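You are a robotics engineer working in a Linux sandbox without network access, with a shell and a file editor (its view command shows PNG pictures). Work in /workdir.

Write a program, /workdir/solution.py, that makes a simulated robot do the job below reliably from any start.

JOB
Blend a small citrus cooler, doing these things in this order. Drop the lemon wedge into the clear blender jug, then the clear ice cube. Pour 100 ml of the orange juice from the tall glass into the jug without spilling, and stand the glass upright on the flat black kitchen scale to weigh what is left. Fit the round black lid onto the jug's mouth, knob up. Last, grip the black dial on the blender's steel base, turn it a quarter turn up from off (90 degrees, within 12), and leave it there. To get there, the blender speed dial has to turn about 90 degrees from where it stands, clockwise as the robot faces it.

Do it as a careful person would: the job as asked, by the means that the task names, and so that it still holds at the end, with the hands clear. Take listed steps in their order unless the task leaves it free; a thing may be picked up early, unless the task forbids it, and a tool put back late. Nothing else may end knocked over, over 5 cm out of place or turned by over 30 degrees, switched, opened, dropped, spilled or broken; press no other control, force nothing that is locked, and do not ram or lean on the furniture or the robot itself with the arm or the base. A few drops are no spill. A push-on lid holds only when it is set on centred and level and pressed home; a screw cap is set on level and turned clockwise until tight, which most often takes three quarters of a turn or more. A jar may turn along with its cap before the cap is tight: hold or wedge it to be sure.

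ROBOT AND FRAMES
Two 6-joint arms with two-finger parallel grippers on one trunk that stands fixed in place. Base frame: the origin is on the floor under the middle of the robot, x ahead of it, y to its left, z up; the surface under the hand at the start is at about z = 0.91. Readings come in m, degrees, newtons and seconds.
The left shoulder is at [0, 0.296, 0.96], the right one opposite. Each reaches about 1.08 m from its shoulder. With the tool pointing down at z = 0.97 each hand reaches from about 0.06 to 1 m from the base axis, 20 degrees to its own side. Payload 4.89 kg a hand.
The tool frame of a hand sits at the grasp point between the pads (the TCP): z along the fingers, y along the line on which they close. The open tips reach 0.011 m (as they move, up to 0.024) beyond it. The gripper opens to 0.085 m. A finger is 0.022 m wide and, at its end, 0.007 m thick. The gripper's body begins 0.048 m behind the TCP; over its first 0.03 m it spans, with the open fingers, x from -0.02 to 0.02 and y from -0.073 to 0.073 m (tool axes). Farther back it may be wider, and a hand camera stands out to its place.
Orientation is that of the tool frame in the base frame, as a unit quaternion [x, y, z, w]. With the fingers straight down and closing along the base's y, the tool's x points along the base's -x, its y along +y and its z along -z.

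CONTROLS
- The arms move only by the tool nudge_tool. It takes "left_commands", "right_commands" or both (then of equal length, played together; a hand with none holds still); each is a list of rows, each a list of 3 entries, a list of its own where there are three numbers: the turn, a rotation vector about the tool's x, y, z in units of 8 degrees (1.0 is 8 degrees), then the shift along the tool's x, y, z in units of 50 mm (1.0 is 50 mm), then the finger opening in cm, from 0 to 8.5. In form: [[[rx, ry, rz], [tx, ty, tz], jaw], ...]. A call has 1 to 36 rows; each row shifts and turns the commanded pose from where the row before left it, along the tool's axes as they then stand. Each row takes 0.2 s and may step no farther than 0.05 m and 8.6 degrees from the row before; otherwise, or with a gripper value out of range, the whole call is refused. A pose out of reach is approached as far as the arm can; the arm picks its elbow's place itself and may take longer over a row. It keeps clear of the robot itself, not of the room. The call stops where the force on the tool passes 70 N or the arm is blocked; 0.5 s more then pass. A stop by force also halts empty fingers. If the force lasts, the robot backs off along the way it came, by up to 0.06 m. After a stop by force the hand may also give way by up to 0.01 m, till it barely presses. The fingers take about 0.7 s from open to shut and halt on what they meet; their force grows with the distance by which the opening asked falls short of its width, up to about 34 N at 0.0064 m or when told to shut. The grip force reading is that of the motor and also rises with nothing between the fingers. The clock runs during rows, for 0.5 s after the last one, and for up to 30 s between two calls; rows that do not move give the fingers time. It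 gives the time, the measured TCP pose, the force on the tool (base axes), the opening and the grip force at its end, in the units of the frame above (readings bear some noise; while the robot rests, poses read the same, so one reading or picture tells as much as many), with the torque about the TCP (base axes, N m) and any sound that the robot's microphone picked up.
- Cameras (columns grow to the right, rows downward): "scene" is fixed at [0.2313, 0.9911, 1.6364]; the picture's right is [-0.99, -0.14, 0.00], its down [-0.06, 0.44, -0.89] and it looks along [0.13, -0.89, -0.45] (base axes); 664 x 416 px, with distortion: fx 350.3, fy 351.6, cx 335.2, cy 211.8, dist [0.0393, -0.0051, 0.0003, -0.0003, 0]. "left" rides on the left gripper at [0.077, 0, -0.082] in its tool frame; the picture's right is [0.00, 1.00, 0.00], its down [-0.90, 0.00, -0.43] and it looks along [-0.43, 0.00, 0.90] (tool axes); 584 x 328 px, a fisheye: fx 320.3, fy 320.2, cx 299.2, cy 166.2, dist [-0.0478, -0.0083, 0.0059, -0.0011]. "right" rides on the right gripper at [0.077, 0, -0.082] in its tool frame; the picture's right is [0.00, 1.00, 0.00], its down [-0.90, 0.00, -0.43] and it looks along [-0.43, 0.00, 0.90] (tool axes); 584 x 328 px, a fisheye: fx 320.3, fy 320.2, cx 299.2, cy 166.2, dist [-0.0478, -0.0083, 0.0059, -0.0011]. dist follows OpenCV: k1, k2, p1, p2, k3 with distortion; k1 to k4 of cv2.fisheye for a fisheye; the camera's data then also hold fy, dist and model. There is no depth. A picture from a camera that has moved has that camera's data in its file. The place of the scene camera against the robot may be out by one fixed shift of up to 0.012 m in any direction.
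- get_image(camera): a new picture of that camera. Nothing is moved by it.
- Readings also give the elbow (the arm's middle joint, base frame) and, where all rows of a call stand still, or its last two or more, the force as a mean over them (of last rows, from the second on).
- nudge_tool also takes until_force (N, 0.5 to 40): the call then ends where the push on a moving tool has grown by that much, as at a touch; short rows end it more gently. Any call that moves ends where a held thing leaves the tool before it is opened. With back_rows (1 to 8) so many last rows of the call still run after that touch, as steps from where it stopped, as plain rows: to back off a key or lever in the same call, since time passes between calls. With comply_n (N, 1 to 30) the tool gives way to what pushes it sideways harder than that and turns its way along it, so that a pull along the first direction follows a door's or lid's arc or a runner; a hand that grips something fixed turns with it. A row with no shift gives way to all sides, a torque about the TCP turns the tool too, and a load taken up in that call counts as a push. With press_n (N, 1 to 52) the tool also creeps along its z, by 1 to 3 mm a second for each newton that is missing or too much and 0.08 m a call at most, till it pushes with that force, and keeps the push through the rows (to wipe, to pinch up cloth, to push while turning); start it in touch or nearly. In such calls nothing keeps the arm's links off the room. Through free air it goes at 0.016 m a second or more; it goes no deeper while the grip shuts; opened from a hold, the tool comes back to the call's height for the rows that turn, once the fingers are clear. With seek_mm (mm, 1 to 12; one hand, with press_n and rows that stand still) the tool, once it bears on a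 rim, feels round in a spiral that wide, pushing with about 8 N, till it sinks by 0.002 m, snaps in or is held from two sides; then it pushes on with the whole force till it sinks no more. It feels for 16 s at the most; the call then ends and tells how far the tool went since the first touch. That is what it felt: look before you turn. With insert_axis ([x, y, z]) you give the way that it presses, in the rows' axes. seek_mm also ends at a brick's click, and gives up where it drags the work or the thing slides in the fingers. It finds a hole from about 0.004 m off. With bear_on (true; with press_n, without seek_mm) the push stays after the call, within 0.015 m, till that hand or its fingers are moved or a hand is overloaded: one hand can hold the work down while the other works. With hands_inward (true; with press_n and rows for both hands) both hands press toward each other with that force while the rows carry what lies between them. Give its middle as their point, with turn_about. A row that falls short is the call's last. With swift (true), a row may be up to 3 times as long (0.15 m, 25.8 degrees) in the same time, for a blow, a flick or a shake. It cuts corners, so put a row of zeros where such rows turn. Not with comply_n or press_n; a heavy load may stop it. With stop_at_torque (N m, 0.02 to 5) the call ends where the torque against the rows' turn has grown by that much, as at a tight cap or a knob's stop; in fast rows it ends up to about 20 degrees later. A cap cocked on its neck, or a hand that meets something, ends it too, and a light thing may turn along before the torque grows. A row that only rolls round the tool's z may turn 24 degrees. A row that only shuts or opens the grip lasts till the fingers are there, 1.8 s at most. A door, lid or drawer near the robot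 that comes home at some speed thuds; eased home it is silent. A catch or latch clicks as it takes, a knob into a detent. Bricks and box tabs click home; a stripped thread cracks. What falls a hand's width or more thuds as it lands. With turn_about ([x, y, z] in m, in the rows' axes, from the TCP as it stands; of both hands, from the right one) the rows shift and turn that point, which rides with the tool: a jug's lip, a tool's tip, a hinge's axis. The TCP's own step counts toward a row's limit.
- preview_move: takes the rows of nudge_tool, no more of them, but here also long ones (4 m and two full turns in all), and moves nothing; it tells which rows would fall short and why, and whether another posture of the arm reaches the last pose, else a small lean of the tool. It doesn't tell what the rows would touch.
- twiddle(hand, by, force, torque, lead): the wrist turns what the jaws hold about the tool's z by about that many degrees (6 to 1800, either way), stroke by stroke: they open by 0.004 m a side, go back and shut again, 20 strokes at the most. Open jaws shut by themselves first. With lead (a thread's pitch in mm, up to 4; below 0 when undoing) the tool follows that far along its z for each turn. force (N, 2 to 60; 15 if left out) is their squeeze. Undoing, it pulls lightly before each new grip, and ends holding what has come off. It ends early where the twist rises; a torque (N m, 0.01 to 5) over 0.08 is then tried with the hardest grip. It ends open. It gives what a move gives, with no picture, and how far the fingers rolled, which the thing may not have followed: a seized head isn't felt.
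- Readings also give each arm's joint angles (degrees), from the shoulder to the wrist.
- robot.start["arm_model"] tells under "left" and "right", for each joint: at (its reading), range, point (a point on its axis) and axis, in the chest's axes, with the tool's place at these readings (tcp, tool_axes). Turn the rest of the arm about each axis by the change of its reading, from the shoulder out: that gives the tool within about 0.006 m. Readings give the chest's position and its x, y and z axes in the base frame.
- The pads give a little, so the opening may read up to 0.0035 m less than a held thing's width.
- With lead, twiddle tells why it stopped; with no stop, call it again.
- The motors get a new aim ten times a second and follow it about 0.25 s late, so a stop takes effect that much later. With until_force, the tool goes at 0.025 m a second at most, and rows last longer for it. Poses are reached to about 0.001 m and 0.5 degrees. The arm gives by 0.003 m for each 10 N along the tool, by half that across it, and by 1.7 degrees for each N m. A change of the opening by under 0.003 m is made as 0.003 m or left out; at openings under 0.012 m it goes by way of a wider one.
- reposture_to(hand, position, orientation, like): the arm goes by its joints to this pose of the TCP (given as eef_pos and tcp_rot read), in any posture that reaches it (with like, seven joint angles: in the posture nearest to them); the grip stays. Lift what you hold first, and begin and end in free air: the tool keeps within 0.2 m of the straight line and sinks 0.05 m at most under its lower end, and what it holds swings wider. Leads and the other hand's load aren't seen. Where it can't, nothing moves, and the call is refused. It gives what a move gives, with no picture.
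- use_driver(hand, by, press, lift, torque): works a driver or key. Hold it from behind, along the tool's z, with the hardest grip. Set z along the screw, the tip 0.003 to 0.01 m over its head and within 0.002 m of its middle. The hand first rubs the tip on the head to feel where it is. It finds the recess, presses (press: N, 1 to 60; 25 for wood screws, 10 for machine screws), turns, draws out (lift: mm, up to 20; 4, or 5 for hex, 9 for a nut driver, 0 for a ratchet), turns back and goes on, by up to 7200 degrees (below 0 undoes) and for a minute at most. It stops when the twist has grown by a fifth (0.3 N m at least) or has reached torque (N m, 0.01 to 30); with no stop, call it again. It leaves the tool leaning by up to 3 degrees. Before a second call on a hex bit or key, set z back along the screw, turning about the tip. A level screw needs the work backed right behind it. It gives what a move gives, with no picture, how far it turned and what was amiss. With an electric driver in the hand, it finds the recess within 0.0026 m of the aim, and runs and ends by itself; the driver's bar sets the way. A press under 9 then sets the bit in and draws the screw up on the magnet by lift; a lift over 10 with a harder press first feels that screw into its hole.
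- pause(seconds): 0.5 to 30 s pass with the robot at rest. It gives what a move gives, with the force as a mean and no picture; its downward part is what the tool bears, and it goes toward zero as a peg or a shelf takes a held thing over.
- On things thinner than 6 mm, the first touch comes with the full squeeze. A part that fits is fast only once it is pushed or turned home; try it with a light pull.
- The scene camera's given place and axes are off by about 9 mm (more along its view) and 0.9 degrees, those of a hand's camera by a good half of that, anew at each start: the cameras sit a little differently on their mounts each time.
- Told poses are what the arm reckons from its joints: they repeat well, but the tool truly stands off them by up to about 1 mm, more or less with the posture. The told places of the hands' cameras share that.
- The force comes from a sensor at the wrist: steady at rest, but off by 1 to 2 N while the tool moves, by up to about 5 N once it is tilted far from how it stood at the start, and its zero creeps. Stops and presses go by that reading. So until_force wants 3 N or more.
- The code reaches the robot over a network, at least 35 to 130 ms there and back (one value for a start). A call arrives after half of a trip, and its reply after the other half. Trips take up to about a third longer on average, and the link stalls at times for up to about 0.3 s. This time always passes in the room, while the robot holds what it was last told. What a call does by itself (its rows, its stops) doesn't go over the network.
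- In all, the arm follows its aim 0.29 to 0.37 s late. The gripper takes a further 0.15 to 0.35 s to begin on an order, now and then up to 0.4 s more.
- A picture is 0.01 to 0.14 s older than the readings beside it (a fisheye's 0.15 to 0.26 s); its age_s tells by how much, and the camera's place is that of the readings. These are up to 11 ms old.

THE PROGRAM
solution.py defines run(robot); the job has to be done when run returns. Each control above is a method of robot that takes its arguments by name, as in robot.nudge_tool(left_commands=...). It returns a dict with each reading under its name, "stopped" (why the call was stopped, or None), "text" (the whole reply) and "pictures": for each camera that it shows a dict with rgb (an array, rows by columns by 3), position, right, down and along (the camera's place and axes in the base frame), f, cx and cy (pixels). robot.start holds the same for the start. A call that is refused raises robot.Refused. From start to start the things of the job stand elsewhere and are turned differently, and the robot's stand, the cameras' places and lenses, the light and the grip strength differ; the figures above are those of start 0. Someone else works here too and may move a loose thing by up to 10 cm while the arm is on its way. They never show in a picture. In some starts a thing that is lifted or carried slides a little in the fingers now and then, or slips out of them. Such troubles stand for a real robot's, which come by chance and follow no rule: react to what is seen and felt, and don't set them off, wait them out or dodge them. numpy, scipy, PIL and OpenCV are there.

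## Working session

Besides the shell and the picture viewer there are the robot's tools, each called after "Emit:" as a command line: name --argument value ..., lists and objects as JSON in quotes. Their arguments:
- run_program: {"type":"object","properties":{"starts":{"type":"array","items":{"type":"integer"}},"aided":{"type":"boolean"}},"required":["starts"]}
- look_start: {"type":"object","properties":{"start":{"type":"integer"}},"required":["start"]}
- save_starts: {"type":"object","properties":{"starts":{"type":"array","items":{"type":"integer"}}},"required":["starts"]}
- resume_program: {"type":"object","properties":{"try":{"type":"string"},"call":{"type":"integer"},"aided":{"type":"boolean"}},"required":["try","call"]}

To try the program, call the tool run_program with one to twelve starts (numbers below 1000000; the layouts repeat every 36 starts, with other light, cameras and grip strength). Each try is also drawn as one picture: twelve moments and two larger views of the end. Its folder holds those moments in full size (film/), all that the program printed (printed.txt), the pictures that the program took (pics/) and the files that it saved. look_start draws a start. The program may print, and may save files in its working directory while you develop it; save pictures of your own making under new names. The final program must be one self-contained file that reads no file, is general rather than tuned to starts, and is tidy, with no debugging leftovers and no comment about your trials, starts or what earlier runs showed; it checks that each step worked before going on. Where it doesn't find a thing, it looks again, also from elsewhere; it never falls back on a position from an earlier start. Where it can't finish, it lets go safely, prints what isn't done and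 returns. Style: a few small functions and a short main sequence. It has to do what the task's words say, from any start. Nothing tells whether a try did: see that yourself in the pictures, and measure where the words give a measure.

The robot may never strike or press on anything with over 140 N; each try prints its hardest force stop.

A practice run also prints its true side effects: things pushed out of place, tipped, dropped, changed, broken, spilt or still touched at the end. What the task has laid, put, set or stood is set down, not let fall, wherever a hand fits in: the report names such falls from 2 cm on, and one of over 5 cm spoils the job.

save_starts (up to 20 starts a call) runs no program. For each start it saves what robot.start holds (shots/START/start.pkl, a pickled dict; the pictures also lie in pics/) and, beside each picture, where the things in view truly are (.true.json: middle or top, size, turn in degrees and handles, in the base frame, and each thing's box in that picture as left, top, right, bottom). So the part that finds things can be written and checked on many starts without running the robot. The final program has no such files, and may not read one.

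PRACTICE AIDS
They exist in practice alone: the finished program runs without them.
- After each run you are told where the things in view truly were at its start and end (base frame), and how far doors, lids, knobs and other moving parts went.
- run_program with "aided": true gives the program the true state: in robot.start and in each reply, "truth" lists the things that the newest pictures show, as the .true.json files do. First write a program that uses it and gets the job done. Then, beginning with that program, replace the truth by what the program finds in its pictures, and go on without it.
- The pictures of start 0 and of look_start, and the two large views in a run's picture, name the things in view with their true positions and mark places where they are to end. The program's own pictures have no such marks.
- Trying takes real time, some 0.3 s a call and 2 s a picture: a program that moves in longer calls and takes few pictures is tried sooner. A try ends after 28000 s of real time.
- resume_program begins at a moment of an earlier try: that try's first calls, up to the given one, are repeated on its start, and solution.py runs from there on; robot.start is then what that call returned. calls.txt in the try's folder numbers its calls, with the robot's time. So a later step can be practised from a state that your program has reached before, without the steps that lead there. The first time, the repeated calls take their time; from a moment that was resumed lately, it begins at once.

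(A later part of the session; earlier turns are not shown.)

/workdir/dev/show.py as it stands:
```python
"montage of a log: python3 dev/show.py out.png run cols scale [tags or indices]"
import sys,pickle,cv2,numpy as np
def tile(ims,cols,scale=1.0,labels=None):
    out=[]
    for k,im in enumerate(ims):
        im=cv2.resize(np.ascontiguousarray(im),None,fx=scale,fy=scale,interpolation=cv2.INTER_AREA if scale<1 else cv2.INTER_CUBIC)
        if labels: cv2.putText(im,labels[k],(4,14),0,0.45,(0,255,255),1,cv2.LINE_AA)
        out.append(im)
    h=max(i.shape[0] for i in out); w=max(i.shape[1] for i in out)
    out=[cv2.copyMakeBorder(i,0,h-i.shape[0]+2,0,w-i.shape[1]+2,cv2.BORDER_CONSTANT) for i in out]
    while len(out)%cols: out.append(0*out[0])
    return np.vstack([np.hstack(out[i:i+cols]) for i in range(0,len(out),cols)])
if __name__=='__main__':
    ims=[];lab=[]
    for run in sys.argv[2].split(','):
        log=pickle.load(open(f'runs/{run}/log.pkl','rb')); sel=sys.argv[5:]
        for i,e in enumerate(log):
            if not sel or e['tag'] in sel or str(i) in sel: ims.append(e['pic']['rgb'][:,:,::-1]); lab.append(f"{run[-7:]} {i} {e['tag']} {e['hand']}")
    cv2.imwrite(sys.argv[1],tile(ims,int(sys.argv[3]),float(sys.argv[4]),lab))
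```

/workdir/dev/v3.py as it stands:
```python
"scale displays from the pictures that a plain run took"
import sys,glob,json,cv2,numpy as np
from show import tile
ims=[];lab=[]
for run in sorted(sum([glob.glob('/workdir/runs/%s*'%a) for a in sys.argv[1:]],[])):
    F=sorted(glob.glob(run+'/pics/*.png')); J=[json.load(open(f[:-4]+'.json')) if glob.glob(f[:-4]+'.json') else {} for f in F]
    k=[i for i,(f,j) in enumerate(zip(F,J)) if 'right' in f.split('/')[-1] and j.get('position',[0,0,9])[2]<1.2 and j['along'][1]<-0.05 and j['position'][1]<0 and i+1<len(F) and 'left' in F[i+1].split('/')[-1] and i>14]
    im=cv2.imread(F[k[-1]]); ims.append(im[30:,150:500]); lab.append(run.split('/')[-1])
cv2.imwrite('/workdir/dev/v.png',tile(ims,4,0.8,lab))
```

Emit:
run_program --starts '[720,721,722,723,724,725,726,727,728,729,730,731]'

```text
start 720: the program ran to its end; ended at 243 s after 224 calls; force stops 0; side effects: none; picture: runs/050_start720/film.png
truly, at the start (base frame, m): lemon wedge middle [0.372, -0.153, 0.918]; blender jug middle [0.55, -0.005, 1.163], turned -90.0 degrees; ice cube middle [0.388, -0.003, 0.922], turned 29.0 degrees; tall glass middle [0.49, -0.15, 0.985], turned -90.0 degrees; kitchen scale pan top [0.546, -0.3, 0.928], turned -90.0 degrees; blender lid middle [0.426, 0.362, 0.929], turned -26.0 degrees; blender speed dial middle [0.457, 0.02, 0.995], turned to 0.0 degrees (shut 0.0, open 120.0)
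truly, at the end (base frame, m): lemon wedge middle [0.52, 0.027, 1.095]; blender jug middle [0.55, -0.005, 1.163], turned -90.0 degrees; ice cube middle [0.544, -0.014, 1.099], turned 79.0 degrees; tall glass middle [0.547, -0.3, 1.003], turned -115.0 degrees; kitchen scale pan top [0.546, -0.3, 0.928], turned -90.0 degrees; blender lid middle [0.549, 0.021, 1.272], turned -26.0 degrees; blender speed dial middle [0.457, 0.02, 0.995], turned to 87.3 degrees (shut 0.0, open 120.0); kitchen scale tare button middle [0.442, -0.355, 0.929], slid to -0.0 (shut 0.0, open 0.002); blender middle [0.55, 0.02, 0.985], turned -90.0 degrees; kitchen scale middle [0.528, -0.3, 0.919], turned -90.0 degrees; kettle lid middle [0.669, 0.434, 1.125], turned to -0.0 degrees (shut 0.0, open 82.0); enamel mug middle [0.4, 0.535, 0.95], turned -90.0 degrees
truly, parts that move: blender speed dial turns from 0 (shut) to 120 (open) degrees: 0 at the start, 0 to 87.3 on the way, 87.3 at the end; kettle lid turns from 0 (shut) to 82 (open) degrees: -0 at the start, -0 to -0 on the way, -0 at the end; blender drive turns from 0 (shut) to 180 (open) degrees: 0 at the start, 0 to 0 on the way, 0 at the end; kitchen scale tare button slides from 0 (shut) to 2 (open) mm: -0 at the start, -0 to -0 on the way, -0 at the end; bottle cooler door turns from 0 (shut) to 112 (open) degrees: 0 at the start, 0 to 0 on the way, 0 at the end; kettle switch turns from 0 (shut) to 14 (open) degrees: 0 at the start, 0 to 0 on the way, 0 at the end; top sink unit drawer slides from 0 (shut) to 475 (open) mm: 0 at the start, 0 to 0 on the way, 0 at the end; second sink unit drawer slides from 0 (shut) to 475 (open) mm: 0 at the start, 0 to 0 on the way, 0 at the end
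About 97 ml have left the glass.
The job is done.

start 721: the program ran to its end; ended at 282 s after 260 calls; force stops 0; side effects: none; picture: runs/050_start721/film.png
truly, at the start (base frame, m): lemon wedge middle [0.402, -0.11, 0.918]; blender jug middle [0.6, -0.005, 1.163], turned -90.0 degrees; ice cube middle [0.435, 0.264, 0.922], turned -87.0 degrees; tall glass middle [0.409, -0.191, 0.985], turned 105.0 degrees; kitchen scale pan top [0.596, -0.3, 0.928], turned -90.0 degrees; blender lid middle [0.426, 0.376, 0.929], turned 79.0 degrees; blender speed dial middle [0.507, 0.02, 0.995], turned to 0.0 degrees (shut 0.0, open 120.0); kitchen scale tare button middle [0.492, -0.355, 0.929], slid to -0.0 (shut 0.0, open 0.002); kitchen scale middle [0.578, -0.3, 0.919], turned -90.0 degrees; blender drive middle [0.6, 0.02, 1.056], turned to 0.0 degrees (shut 0.0, open 180.0); blender middle [0.6, 0.02, 0.985], turned -90.0 degrees
truly, at the end (base frame, m): lemon wedge middle [0.569, 0.018, 1.094]; blender jug middle [0.6, -0.005, 1.163], turned -90.0 degrees; ice cube middle [0.607, 0.054, 1.099], turned -14.0 degrees; tall glass middle [0.599, -0.301, 1.003], turned 78.0 degrees; kitchen scale pan top [0.596, -0.3, 0.928], turned -90.0 degrees; blender lid middle [0.601, 0.021, 1.272], turned 81.0 degrees; blender speed dial middle [0.507, 0.02, 0.995], turned to 91.0 degrees (shut 0.0, open 120.0); kitchen scale tare button middle [0.492, -0.355, 0.929], slid to -0.0 (shut 0.0, open 0.002); blender middle [0.6, 0.02, 0.985], turned -90.0 degrees; kitchen scale middle [0.578, -0.3, 0.919], turned -90.0 degrees
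truly, parts that move: blender speed dial turns from 0 (shut) to 120 (open) degrees: 0 at the start, 0 to 91 on the way, 91 at the end; kitchen scale tare button slides from 0 (shut) to 2 (open) mm: -0 at the start, -0 to -0 on the way, -0 at the end; blender drive turns from 0 (shut) to 180 (open) degrees: 0 at the start, 0 to 0 on the way, 0 at the end; bottle cooler door turns from 0 (shut) to 112 (open) degrees: 0 at the start, 0 to 0 on the way, 0 at the end; kettle switch turns from 0 (shut) to 14 (open) degrees: 0 at the start, 0 to 0 on the way, 0 at the end; top sink unit drawer slides from 0 (shut) to 475 (open) mm: 0 at the start, 0 to 0 on the way, 0 at the end; kettle lid turns from 0 (shut) to 82 (open) degrees: -0 at the start, -0 to -0 on the way, -0 at the end; second sink unit drawer slides from 0 (shut) to 475 (open) mm: 0 at the start, 0 to 0 on the way, 0 at the end
About 103 ml have left the glass.
Trouble: the left hand did not get where it was sent (stopped in row 4 (left hand): the held thing left the tool; the commanded pose is now the measured one).
The job is done.

start 722: the program ran to its end; ended at 250 s after 219 calls; force stops 0; side effects: none; picture: runs/050_start722/film.png
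truly, at the start (base frame, m): lemon wedge middle [0.388, -0.198, 0.918]; blender jug middle [0.6, 0.045, 1.163], turned -90.0 degrees; ice cube middle [0.401, 0.355, 0.922], turned 43.0 degrees; tall glass middle [0.46, -0.081, 0.985], turned 84.0 degrees; kitchen scale pan top [0.596, -0.25, 0.928], turned -90.0 degrees; blender lid middle [0.418, 0.139, 0.929], turned 1.0 degrees; blender speed dial middle [0.507, 0.07, 0.995], turned to 0.0 degrees (shut 0.0, open 120.0)
truly, at the end (base frame, m): lemon wedge middle [0.595, 0.037, 1.104]; blender jug middle [0.6, 0.045, 1.163], turned -90.0 degrees; ice cube middle [0.585, 0.1, 1.099], turned 116.0 degrees; tall glass middle [0.6, -0.252, 1.003], turned 53.0 degrees; kitchen scale pan top [0.596, -0.25, 0.928], turned -90.0 degrees; blender lid middle [0.601, 0.07, 1.272], turned 1.0 degrees; blender speed dial middle [0.507, 0.07, 0.995], turned to 87.9 degrees (shut 0.0, open 120.0); kitchen scale tare button middle [0.492, -0.305, 0.929], slid to -0.0 (shut 0.0, open 0.002); kitchen scale middle [0.578, -0.25, 0.919], turned -90.0 degrees
truly, parts that move: blender speed dial turns from 0 (shut) to 120 (open) degrees: 0 at the start, 0 to 87.9 on the way, 87.9 at the end; kitchen scale tare button slides from 0 (shut) to 2 (open) mm: -0 at the start, -0 to -0 on the way, -0 at the end; blender drive turns from 0 (shut) to 180 (open) degrees: 0 at the start, 0 to 0 on the way, 0 at the end; kettle switch turns from 0 (shut) to 14 (open) degrees: 0 at the start, 0 to 0 on the way, 0 at the end; top sink unit drawer slides from 0 (shut) to 475 (open) mm: 0 at the start, 0 to 0 on the way, 0 at the end; kettle lid turns from 0 (shut) to 82 (open) degrees: -0 at the start, -0 to -0 on the way, -0 at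 the end; second sink unit drawer slides from 0 (shut) to 475 (open) mm: 0 at the start, 0 to 0 on the way, 0 at the end
About 96 ml have left the glass.
The job is done.

start 723: the program ran to its end; ended at 239 s after 226 calls; force stops 0; side effects: none; picture: runs/050_start723/film.png
truly, at the start (base frame, m): lemon wedge middle [0.503, -0.026, 0.918]; blender jug middle [0.65, -0.005, 1.163], turned -90.0 degrees; ice cube middle [0.504, 0.072, 0.922], turned -116.0 degrees; tall glass middle [0.59, -0.15, 0.985], turned -90.0 degrees; kitchen scale pan top [0.646, -0.3, 0.928], turned -90.0 degrees; blender lid middle [0.509, 0.247, 0.929], turned -138.0 degrees; blender speed dial middle [0.557, 0.02, 0.995], turned to 0.0 degrees (shut 0.0, open 120.0)
truly, at the end (base frame, m): lemon wedge middle [0.649, 0.041, 1.098]; blender jug middle [0.65, -0.005, 1.163], turned -90.0 degrees; tall glass middle [0.647, -0.301, 1.003], turned -115.0 degrees; kitchen scale pan top [0.646, -0.3, 0.928], turned -90.0 degrees; blender lid middle [0.649, 0.019, 1.272], turned -138.0 degrees; blender speed dial middle [0.557, 0.02, 0.995], turned to 95.2 degrees (shut 0.0, open 120.0); kitchen scale tare button middle [0.542, -0.355, 0.929], slid to -0.0 (shut 0.0, open 0.002)
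truly, parts that move: blender speed dial turns from 0 (shut) to 120 (open) degrees: 0 at the start, 0 to 95.2 on the way, 95.2 at the end; kitchen scale tare button slides from 0 (shut) to 2 (open) mm: -0 at the start, -0 to -0 on the way, -0 at the end; kettle switch turns from 0 (shut) to 14 (open) degrees: 0 at the start, 0 to 0 on the way, 0 at the end; top sink unit drawer slides from 0 (shut) to 475 (open) mm: 0 at the start, 0 to 0 on the way, 0 at the end; kettle lid turns from 0 (shut) to 82 (open) degrees: -0 at the start, -0 to -0 on the way, -0 at the end; second sink unit drawer slides from 0 (shut) to 475 (open) mm: 0 at the start, 0 to 0 on the way, 0 at the end
About 99 ml have left the glass.
The job is done.

start 724: the program ran to its end; ended at 244 s after 222 calls; force stops 0; side effects: none; picture: runs/050_start724/film.png
truly, at the start (base frame, m): lemon wedge middle [0.442, -0.17, 0.918]; blender jug middle [0.65, 0.095, 1.163], turned -90.0 degrees; ice cube middle [0.513, 0.099, 0.922], turned -83.0 degrees; tall glass middle [0.524, -0.028, 0.985], turned -142.0 degrees; kitchen scale pan top [0.646, -0.2, 0.928], turned -90.0 degrees; blender lid middle [0.52, 0.364, 0.929], turned -118.0 degrees; blender speed dial middle [0.557, 0.12, 0.995], turned to 0.0 degrees (shut 0.0, open 120.0)
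truly, at the end (base frame, m): lemon wedge middle [0.672, 0.099, 1.095]; blender jug middle [0.65, 0.095, 1.163], turned -90.0 degrees; ice cube middle [0.642, 0.154, 1.099], turned 106.0 degrees; tall glass middle [0.65, -0.202, 1.003], turned -167.0 degrees; kitchen scale pan top [0.646, -0.2, 0.928], turned -90.0 degrees; blender lid middle [0.651, 0.121, 1.272], turned -119.0 degrees; blender speed dial middle [0.557, 0.12, 0.995], turned to 87.8 degrees (shut 0.0, open 120.0); kitchen scale tare button middle [0.542, -0.255, 0.929], slid to -0.0 (shut 0.0, open 0.002); kitchen scale middle [0.628, -0.2, 0.919], turned -90.0 degrees
truly, parts that move: blender speed dial turns from 0 (shut) to 120 (open) degrees: 0 at the start, 0 to 87.8 on the way, 87.8 at the end; kitchen scale tare button slides from 0 (shut) to 2 (open) mm: -0 at the start, -0 to -0 on the way, -0 at the end; kettle switch turns from 0 (shut) to 14 (open) degrees: 0 at the start, 0 to 0 on the way, 0 at the end; top sink unit drawer slides from 0 (shut) to 475 (open) mm: 0 at the start, 0 to 0 on the way, 0 at the end; kettle lid turns from 0 (shut) to 82 (open) degrees: -0 at the start, -0 to -0 on the way, -0 at the end; second sink unit drawer slides from 0 (shut) to 475 (open) mm: 0 at the start, 0 to 0 on the way, 0 at the end
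About 98 ml have left the glass.
The job is done.

start 725: the program ran to its end; ended at 287 s after 262 calls; force stops 0; side effects: none; picture: runs/050_start725/film.png
truly, at the start (base frame, m): lemon wedge middle [0.368, -0.086, 0.918]; blender jug middle [0.55, -0.005, 1.163], turned -90.0 degrees; ice cube middle [0.385, 0.11, 0.922], turned -62.0 degrees; tall glass middle [0.49, -0.15, 0.985], turned -90.0 degrees; kitchen scale pan top [0.546, -0.3, 0.928], turned -90.0 degrees; blender lid middle [0.454, 0.249, 0.929], turned 107.0 degrees; blender speed dial middle [0.457, 0.02, 0.995], turned to 0.0 degrees (shut 0.0, open 120.0)
truly, at the end (base frame, m): lemon wedge middle [0.546, 0.052, 1.096]; blender jug middle [0.55, -0.004, 1.163], turned -89.0 degrees; ice cube middle [0.517, 0.012, 1.098], turned -165.0 degrees; tall glass middle [0.548, -0.298, 1.003], turned -115.0 degrees; kitchen scale pan top [0.546, -0.3, 0.928], turned -90.0 degrees; blender lid middle [0.547, 0.022, 1.272], turned 110.0 degrees; blender speed dial middle [0.457, 0.019, 0.995], turned to 90.5 degrees (shut 0.0, open 120.0); kitchen scale tare button middle [0.442, -0.355, 0.929], slid to -0.0 (shut 0.0, open 0.002); blender middle [0.549, 0.02, 0.985], turned -89.0 degrees; kitchen scale middle [0.528, -0.3, 0.919], turned -90.0 degrees; kettle lid middle [0.669, 0.434, 1.125], turned to -0.0 degrees (shut 0.0, open 82.0); enamel mug middle [0.4, 0.535, 0.95], turned -90.0 degrees
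truly, parts that move: blender speed dial turns from 0 (shut) to 120 (open) degrees: 0 at the start, 0 to 90.5 on the way, 90.5 at the end; kettle lid turns from 0 (shut) to 82 (open) degrees: -0 at the start, -0 to -0 on the way, -0 at the end; blender drive turns from 0 (shut) to 180 (open) degrees: 0 at the start, 0 to 0 on the way, 0 at the end; kettle switch turns from 0 (shut) to 14 (open) degrees: 0 at the start, 0 to 0 on the way, 0 at the end; kitchen scale tare button slides from 0 (shut) to 2 (open) mm: -0 at the start, -0 to -0 on the way, -0 at the end; bottle cooler door turns from 0 (shut) to 112 (open) degrees: 0 at the start, 0 to 0 on the way, 0 at the end; top sink unit drawer slides from 0 (shut) to 475 (open) mm: 0 at the start, 0 to 0 on the way, 0 at the end; second sink unit drawer slides from 0 (shut) to 475 (open) mm: 0 at the start, 0 to 0 on the way, 0 at the end
About 97 ml have left the glass.
Trouble: the lid has been moved.
The job is done.

start 726: the program ran to its end; ended at 247 s after 216 calls; force stops 0; side effects: none; picture: runs/050_start726/film.png
truly, at the start (base frame, m): lemon wedge middle [0.442, -0.07, 0.918]; blender jug middle [0.6, -0.005, 1.163], turned -90.0 degrees; ice cube middle [0.501, 0.289, 0.922], turned -150.0 degrees; tall glass middle [0.576, -0.156, 0.985], turned 152.0 degrees; kitchen scale pan top [0.596, -0.3, 0.928], turned -90.0 degrees; blender lid middle [0.48, 0.15, 0.929], turned -90.0 degrees; blender speed dial middle [0.507, 0.02, 0.995], turned to 0.0 degrees (shut 0.0, open 120.0)
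truly, at the end (base frame, m): lemon wedge middle [0.622, 0.041, 1.095]; blender jug middle [0.6, -0.005, 1.163], turned -90.0 degrees; tall glass middle [0.604, -0.305, 1.003], turned 129.0 degrees; kitchen scale pan top [0.596, -0.3, 0.928], turned -90.0 degrees; blender lid middle [0.6, 0.018, 1.272], turned -90.0 degrees; blender speed dial middle [0.507, 0.02, 0.995], turned to 93.8 degrees (shut 0.0, open 120.0); kitchen scale tare button middle [0.492, -0.355, 0.929], slid to -0.0 (shut 0.0, open 0.002); blender middle [0.6, 0.02, 0.985], turned -90.0 degrees; kitchen scale middle [0.578, -0.3, 0.919], turned -90.0 degrees
truly, parts that move: blender speed dial turns from 0 (shut) to 120 (open) degrees: 0 at the start, 0 to 93.8 on the way, 93.8 at the end; blender drive turns from 0 (shut) to 180 (open) degrees: 0 at the start, 0 to 0 on the way, 0 at the end; kitchen scale tare button slides from 0 (shut) to 2 (open) mm: -0 at the start, -0 to -0 on the way, -0 at the end; kettle switch turns from 0 (shut) to 14 (open) degrees: 0 at the start, 0 to 0 on the way, 0 at the end; top sink unit drawer slides from 0 (shut) to 475 (open) mm: 0 at the start, 0 to 0 on the way, 0 at the end; kettle lid turns from 0 (shut) to 82 (open) degrees: -0 at the start, -0 to -0 on the way, -0 at the end; second sink unit drawer slides from 0 (shut) to 475 (open) mm: 0 at the start, 0 to 0 on the way, 0 at the end
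About 101 ml have left the glass.
The job is done.

start 727: the program ran to its end; ended at 283 s after 258 calls; force stops 0; side effects: none; picture: runs/050_start727/film.png
truly, at the start (base frame, m): lemon wedge middle [0.385, -0.018, 0.918]; blender jug middle [0.6, 0.045, 1.163], turned -90.0 degrees; ice cube middle [0.481, -0.025, 0.922], turned 149.0 degrees; tall glass middle [0.403, -0.145, 0.985], turned 6.0 degrees; kitchen scale pan top [0.596, -0.25, 0.928], turned -90.0 degrees; blender lid middle [0.5, 0.287, 0.929], turned 67.0 degrees; blender speed dial middle [0.507, 0.07, 0.995], turned to 0.0 degrees (shut 0.0, open 120.0); kitchen scale tare button middle [0.492, -0.305, 0.929], slid to -0.0 (shut 0.0, open 0.002); kitchen scale middle [0.578, -0.25, 0.919], turned -90.0 degrees
truly, at the end (base frame, m): lemon wedge middle [0.602, 0.05, 1.098]; blender jug middle [0.6, 0.045, 1.163], turned -90.0 degrees; ice cube middle [0.568, 0.079, 1.098], turned 165.0 degrees; tall glass middle [0.599, -0.25, 1.003], turned -19.0 degrees; kitchen scale pan top [0.596, -0.25, 0.928], turned -90.0 degrees; blender lid middle [0.6, 0.071, 1.272], turned 72.0 degrees; blender speed dial middle [0.507, 0.07, 0.995], turned to 95.2 degrees (shut 0.0, open 120.0); kitchen scale tare button middle [0.492, -0.305, 0.929], slid to -0.0 (shut 0.0, open 0.002); kitchen scale middle [0.578, -0.25, 0.919], turned -90.0 degrees
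truly, parts that move: blender speed dial turns from 0 (shut) to 120 (open) degrees: 0 at the start, 0 to 95.2 on the way, 95.2 at the end; kitchen scale tare button slides from 0 (shut) to 2 (open) mm: -0 at the start, -0 to -0 on the way, -0 at the end; bottle cooler door turns from 0 (shut) to 112 (open) degrees: 0 at the start, 0 to 0 on the way, 0 at the end; kettle switch turns from 0 (shut) to 14 (open) degrees: 0 at the start, 0 to 0 on the way, 0 at the end; top sink unit drawer slides from 0 (shut) to 475 (open) mm: 0 at the start, 0 to 0 on the way, 0 at the end; kettle lid turns from 0 (shut) to 82 (open) degrees: -0 at the start, -0 to -0 on the way, -0 at the end; second sink unit drawer slides from 0 (shut) to 475 (open) mm: 0 at the start, 0 to 0 on the way, 0 at the end
About 101 ml have left the glass.
Trouble: the fingers shut to 0.000 m, not on the lid's knob.
The job is done.

start 728: the program ran to its end; ended at 251 s after 222 calls; force stops 0; side effects: none; picture: runs/050_start728/film.png
truly, at the start (base frame, m): lemon wedge middle [0.34, -0.012, 0.918]; blender jug middle [0.55, 0.045, 1.163], turned -90.0 degrees; ice cube middle [0.537, 0.203, 0.922], turned -43.0 degrees; tall glass middle [0.46, -0.108, 0.985], turned 80.0 degrees; kitchen scale pan top [0.546, -0.25, 0.928], turned -90.0 degrees; blender lid middle [0.383, 0.27, 0.929], turned 180.0 degrees; blender speed dial middle [0.457, 0.07, 0.995], turned to 0.0 degrees (shut 0.0, open 120.0); kitchen scale tare button middle [0.442, -0.305, 0.929], slid to -0.0 (shut 0.0, open 0.002); kitchen scale middle [0.528, -0.25, 0.919], turned -90.0 degrees; blender drive middle [0.55, 0.07, 1.056], turned to 0.0 degrees (shut 0.0, open 180.0); blender middle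 [0.55, 0.07, 0.985], turned -90.0 degrees
truly, at the end (base frame, m): lemon wedge middle [0.524, 0.086, 1.102]; blender jug middle [0.55, 0.045, 1.163], turned -90.0 degrees; ice cube middle [0.558, 0.037, 1.099], turned -65.0 degrees; tall glass middle [0.547, -0.252, 1.003], turned 56.0 degrees; kitchen scale pan top [0.546, -0.25, 0.928], turned -90.0 degrees; blender lid middle [0.548, 0.07, 1.272], turned 179.0 degrees; blender speed dial middle [0.457, 0.07, 0.995], turned to 92.9 degrees (shut 0.0, open 120.0); kitchen scale tare button middle [0.442, -0.305, 0.929], slid to -0.0 (shut 0.0, open 0.002); kitchen scale middle [0.528, -0.25, 0.919], turned -90.0 degrees; blender middle [0.55, 0.07, 0.985], turned -90.0 degrees; kettle lid middle [0.669, 0.485, 1.125], turned to -0.0 degrees (shut 0.0, open 82.0)
truly, parts that move: blender speed dial turns from 0 (shut) to 120 (open) degrees: 0 at the start, 0 to 92.9 on the way, 92.9 at the end; kitchen scale tare button slides from 0 (shut) to 2 (open) mm: -0 at the start, -0 to -0 on the way, -0 at the end; blender drive turns from 0 (shut) to 180 (open) degrees: 0 at the start, 0 to 0 on the way, 0 at the end; kettle lid turns from 0 (shut) to 82 (open) degrees: -0 at the start, -0 to -0 on the way, -0 at the end; kettle switch turns from 0 (shut) to 14 (open) degrees: 0 at the start, 0 to 0 on the way, 0 at the end; top sink unit drawer slides from 0 (shut) to 475 (open) mm: 0 at the start, 0 to 0 on the way, 0 at the end; second sink unit drawer slides from 0 (shut) to 475 (open) mm: 0 at the start, 0 to 0 on the way, 0 at the end
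About 97 ml have left the glass.
The job is done.

start 729: the program ran to its end; ended at 245 s after 222 calls; force stops 0; side effects: none; picture: runs/050_start729/film.png
truly, at the start (base frame, m): lemon wedge middle [0.621, -0.138, 0.918]; blender jug middle [0.6, -0.005, 1.163], turned -90.0 degrees; ice cube middle [0.424, 0.207, 0.922], turned 68.0 degrees; tall glass middle [0.458, -0.053, 0.985], turned -139.0 degrees; kitchen scale pan top [0.596, -0.3, 0.928], turned -90.0 degrees; blender lid middle [0.471, 0.357, 0.929], turned -55.0 degrees; blender speed dial middle [0.507, 0.02, 0.995], turned to 0.0 degrees (shut 0.0, open 120.0)
truly, at the end (base frame, m): lemon wedge middle [0.572, 0.012, 1.1]; blender jug middle [0.6, -0.005, 1.163], turned -91.0 degrees; tall glass middle [0.6, -0.301, 1.003], turned -165.0 degrees; kitchen scale pan top [0.596, -0.3, 0.928], turned -90.0 degrees; blender lid middle [0.6, 0.02, 1.272], turned -56.0 degrees; blender speed dial middle [0.508, 0.021, 0.995], turned to 93.3 degrees (shut 0.0, open 120.0); kitchen scale tare button middle [0.492, -0.355, 0.929], slid to -0.0 (shut 0.0, open 0.002); blender middle [0.6, 0.02, 0.985], turned -91.0 degrees; kitchen scale middle [0.578, -0.3, 0.919], turned -90.0 degrees
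truly, parts that move: blender speed dial turns from 0 (shut) to 120 (open) degrees: 0 at the start, 0 to 93.3 on the way, 93.3 at the end; kitchen scale tare button slides from 0 (shut) to 2 (open) mm: -0 at the start, -0 to -0 on the way, -0 at the end; kettle switch turns from 0 (shut) to 14 (open) degrees: 0 at the start, 0 to 0 on the way, 0 at the end; top sink unit drawer slides from 0 (shut) to 475 (open) mm: 0 at the start, 0 to 0 on the way, 0 at the end; kettle lid turns from 0 (shut) to 82 (open) degrees: -0 at the start, -0 to -0 on the way, -0 at the end; second sink unit drawer slides from 0 (shut) to 475 (open) mm: 0 at the start, 0 to 0 on the way, 0 at the end
About 98 ml have left the glass.
The job is done.

start 730: the program ran to its end; ended at 250 s after 229 calls; force stops 0; side effects: none; picture: runs/050_start730/film.png
truly, at the start (base frame, m): lemon wedge middle [0.492, 0.033, 0.918]; blender jug middle [0.65, 0.045, 1.163], turned -90.0 degrees; ice cube middle [0.425, 0.018, 0.922], turned -35.0 degrees; tall glass middle [0.447, -0.145, 0.985], turned 18.0 degrees; kitchen scale pan top [0.646, -0.25, 0.928], turned -90.0 degrees; blender lid middle [0.482, 0.291, 0.929], turned 126.0 degrees; blender speed dial middle [0.557, 0.07, 0.995], turned to 0.0 degrees (shut 0.0, open 120.0)
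truly, at the end (base frame, m): lemon wedge middle [0.665, 0.044, 1.1]; blender jug middle [0.65, 0.045, 1.163], turned -90.0 degrees; ice cube middle [0.635, 0.1, 1.099], turned 25.0 degrees; tall glass middle [0.647, -0.251, 1.003], turned -7.0 degrees; kitchen scale pan top [0.646, -0.25, 0.928], turned -90.0 degrees; blender lid middle [0.651, 0.071, 1.272], turned 126.0 degrees; blender speed dial middle [0.557, 0.07, 0.995], turned to 90.0 degrees (shut 0.0, open 120.0); kitchen scale tare button middle [0.542, -0.305, 0.929], slid to -0.0 (shut 0.0, open 0.002)
truly, parts that move: blender speed dial turns from 0 (shut) to 120 (open) degrees: 0 at the start, 0 to 90 on the way, 90 at the end; kettle switch turns from 0 (shut) to 14 (open) degrees: 0 at the start, 0 to 0 on the way, 0 at the end; kitchen scale tare button slides from 0 (shut) to 2 (open) mm: -0 at the start, -0 to -0 on the way, -0 at the end; top sink unit drawer slides from 0 (shut) to 475 (open) mm: 0 at the start, 0 to 0 on the way, 0 at the end; kettle lid turns from 0 (shut) to 82 (open) degrees: -0 at the start, -0 to -0 on the way, -0 at the end; second sink unit drawer slides from 0 (shut) to 475 (open) mm: 0 at the start, 0 to 0 on the way, 0 at the end
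About 94 ml have left the glass.
The job is done.

start 731: the program ran to its end; ended at 230 s after 218 calls; force stops 0; side effects: none; picture: runs/050_start731/film.png
truly, at the start (base frame, m): lemon wedge middle [0.42, -0.041, 0.918]; blender jug middle [0.6, 0.095, 1.163], turned -90.0 degrees; ice cube middle [0.599, 0.304, 0.922], turned 124.0 degrees; tall glass middle [0.584, -0.059, 0.985], turned -170.0 degrees; kitchen scale pan top [0.596, -0.2, 0.928], turned -90.0 degrees; blender lid middle [0.48, 0.25, 0.929], turned -90.0 degrees; blender speed dial middle [0.507, 0.12, 0.995], turned to 0.0 degrees (shut 0.0, open 120.0); kitchen scale tare button middle [0.492, -0.255, 0.929], slid to -0.0 (shut 0.0, open 0.002); kitchen scale middle [0.578, -0.2, 0.919], turned -90.0 degrees
truly, at the end (base frame, m): lemon wedge middle [0.574, 0.107, 1.099]; blender jug middle [0.6, 0.095, 1.163], turned -90.0 degrees; ice cube middle [0.609, 0.15, 1.1], turned 42.0 degrees; tall glass middle [0.599, -0.202, 1.003], turned 161.0 degrees; kitchen scale pan top [0.596, -0.2, 0.928], turned -90.0 degrees; blender lid middle [0.6, 0.12, 1.272], turned -91.0 degrees; blender speed dial middle [0.507, 0.121, 0.995], turned to 93.9 degrees (shut 0.0, open 120.0); kitchen scale tare button middle [0.492, -0.255, 0.929], slid to -0.0 (shut 0.0, open 0.002); kitchen scale middle [0.578, -0.2, 0.919], turned -90.0 degrees
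truly, parts that move: blender speed dial turns from 0 (shut) to 120 (open) degrees: 0 at the start, 0 to 93.9 on the way, 93.9 at the end; kitchen scale tare button slides from 0 (shut) to 2 (open) mm: -0 at the start, -0 to -0 on the way, -0 at the end; bottle cooler door turns from 0 (shut) to 112 (open) degrees: 0 at the start, 0 to 0 on the way, 0 at the end; kettle switch turns from 0 (shut) to 14 (open) degrees: 0 at the start, 0 to 0 on the way, 0 at the end; kettle lid turns from 0 (shut) to 82 (open) degrees: -0 at the start, -0 to -0 on the way, -0 at the end; top sink unit drawer slides from 0 (shut) to 475 (open) mm: 0 at the start, 0 to 0 on the way, 0 at the end; second sink unit drawer slides from 0 (shut) to 475 (open) mm: 0 at the start, 0 to 0 on the way, 0 at the end
About 102 ml have left the glass.
The job is done.
```

```bash
cd /workdir/dev; python3 v3.py 050; sed -n 165,215p ../runs/050_start721/calls.txt | grep -v preview; ls ../runs/050_start721/pics | grep png | tr '\n' ' '; echo; ls ../runs/050_start727/pics | grep png | tr '\n' ' '
```

```text
165 185.3 s nudge_tool
166 186.4 s pause
167 186.5 s get_image
169 189.5 s nudge_tool
170 191.6 s nudge_tool
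172 193.0 s nudge_tool
173 193.9 s nudge_tool
174 195.6 s nudge_tool
176 199.2 s nudge_tool
177 200.6 s nudge_tool
180 202.9 s nudge_tool
181 204.0 s pause
182 204.1 s get_image
183 205.2 s pause
184 205.3 s get_image
185 206.7 s pause
186 206.8 s get_image
187 207.9 s pause
188 208.0 s get_image
191 211.2 s nudge_tool
192 212.3 s pause
193 212.4 s get_image
196 215.4 s nudge_tool
197 216.5 s pause
198 216.6 s get_image
199 217.9 s nudge_tool
202 219.2 s nudge_tool
203 220.3 s pause
204 220.4 s get_image
206 223.4 s nudge_tool
207 225.7 s nudge_tool
209 227.4 s nudge_tool
211 228.4 s nudge_tool
212 229.5 s pause
213 229.6 s get_image
000_left.png 000_right.png 000_scene.png 009_left.png 012_right.png 018_right.png 025_right.png 051_left.png 054_right.png 060_left.png 067_left.png 091_left.png 094_right.png 099_left.png 102_right.png 110_right.png 116_right.png 124_right.png 130_right.png 137_right.png 147_right.png 153_right.png 167_right.png 173_left.png 175_right.png 180_left.png 186_left.png 192_left.png 209_left.png 211_right.png 213_left.png 215_right.png 220_left.png 226_left.png 232_left.png 242_left.png 265_right.png 289_right.png 
000_left.png 000_right.png 000_scene.png 009_left.png 011_right.png 017_left.png 024_left.png 051_left.png 053_right.png 059_right.png 066_right.png 090_left.png 093_right.png 095_left.png 097_right.png 106_right.png 111_right.png 120_right.png 126_right.png 133_right.png 143_right.png 149_right.png 163_right.png 169_left.png 171_right.png 176_left.png 181_left.png 188_left.png 201_left.png 204_right.png 206_left.png 208_right.png 215_left.png 221_left.png 227_left.png 237_left.png 262_right.png 286_right.png 
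```

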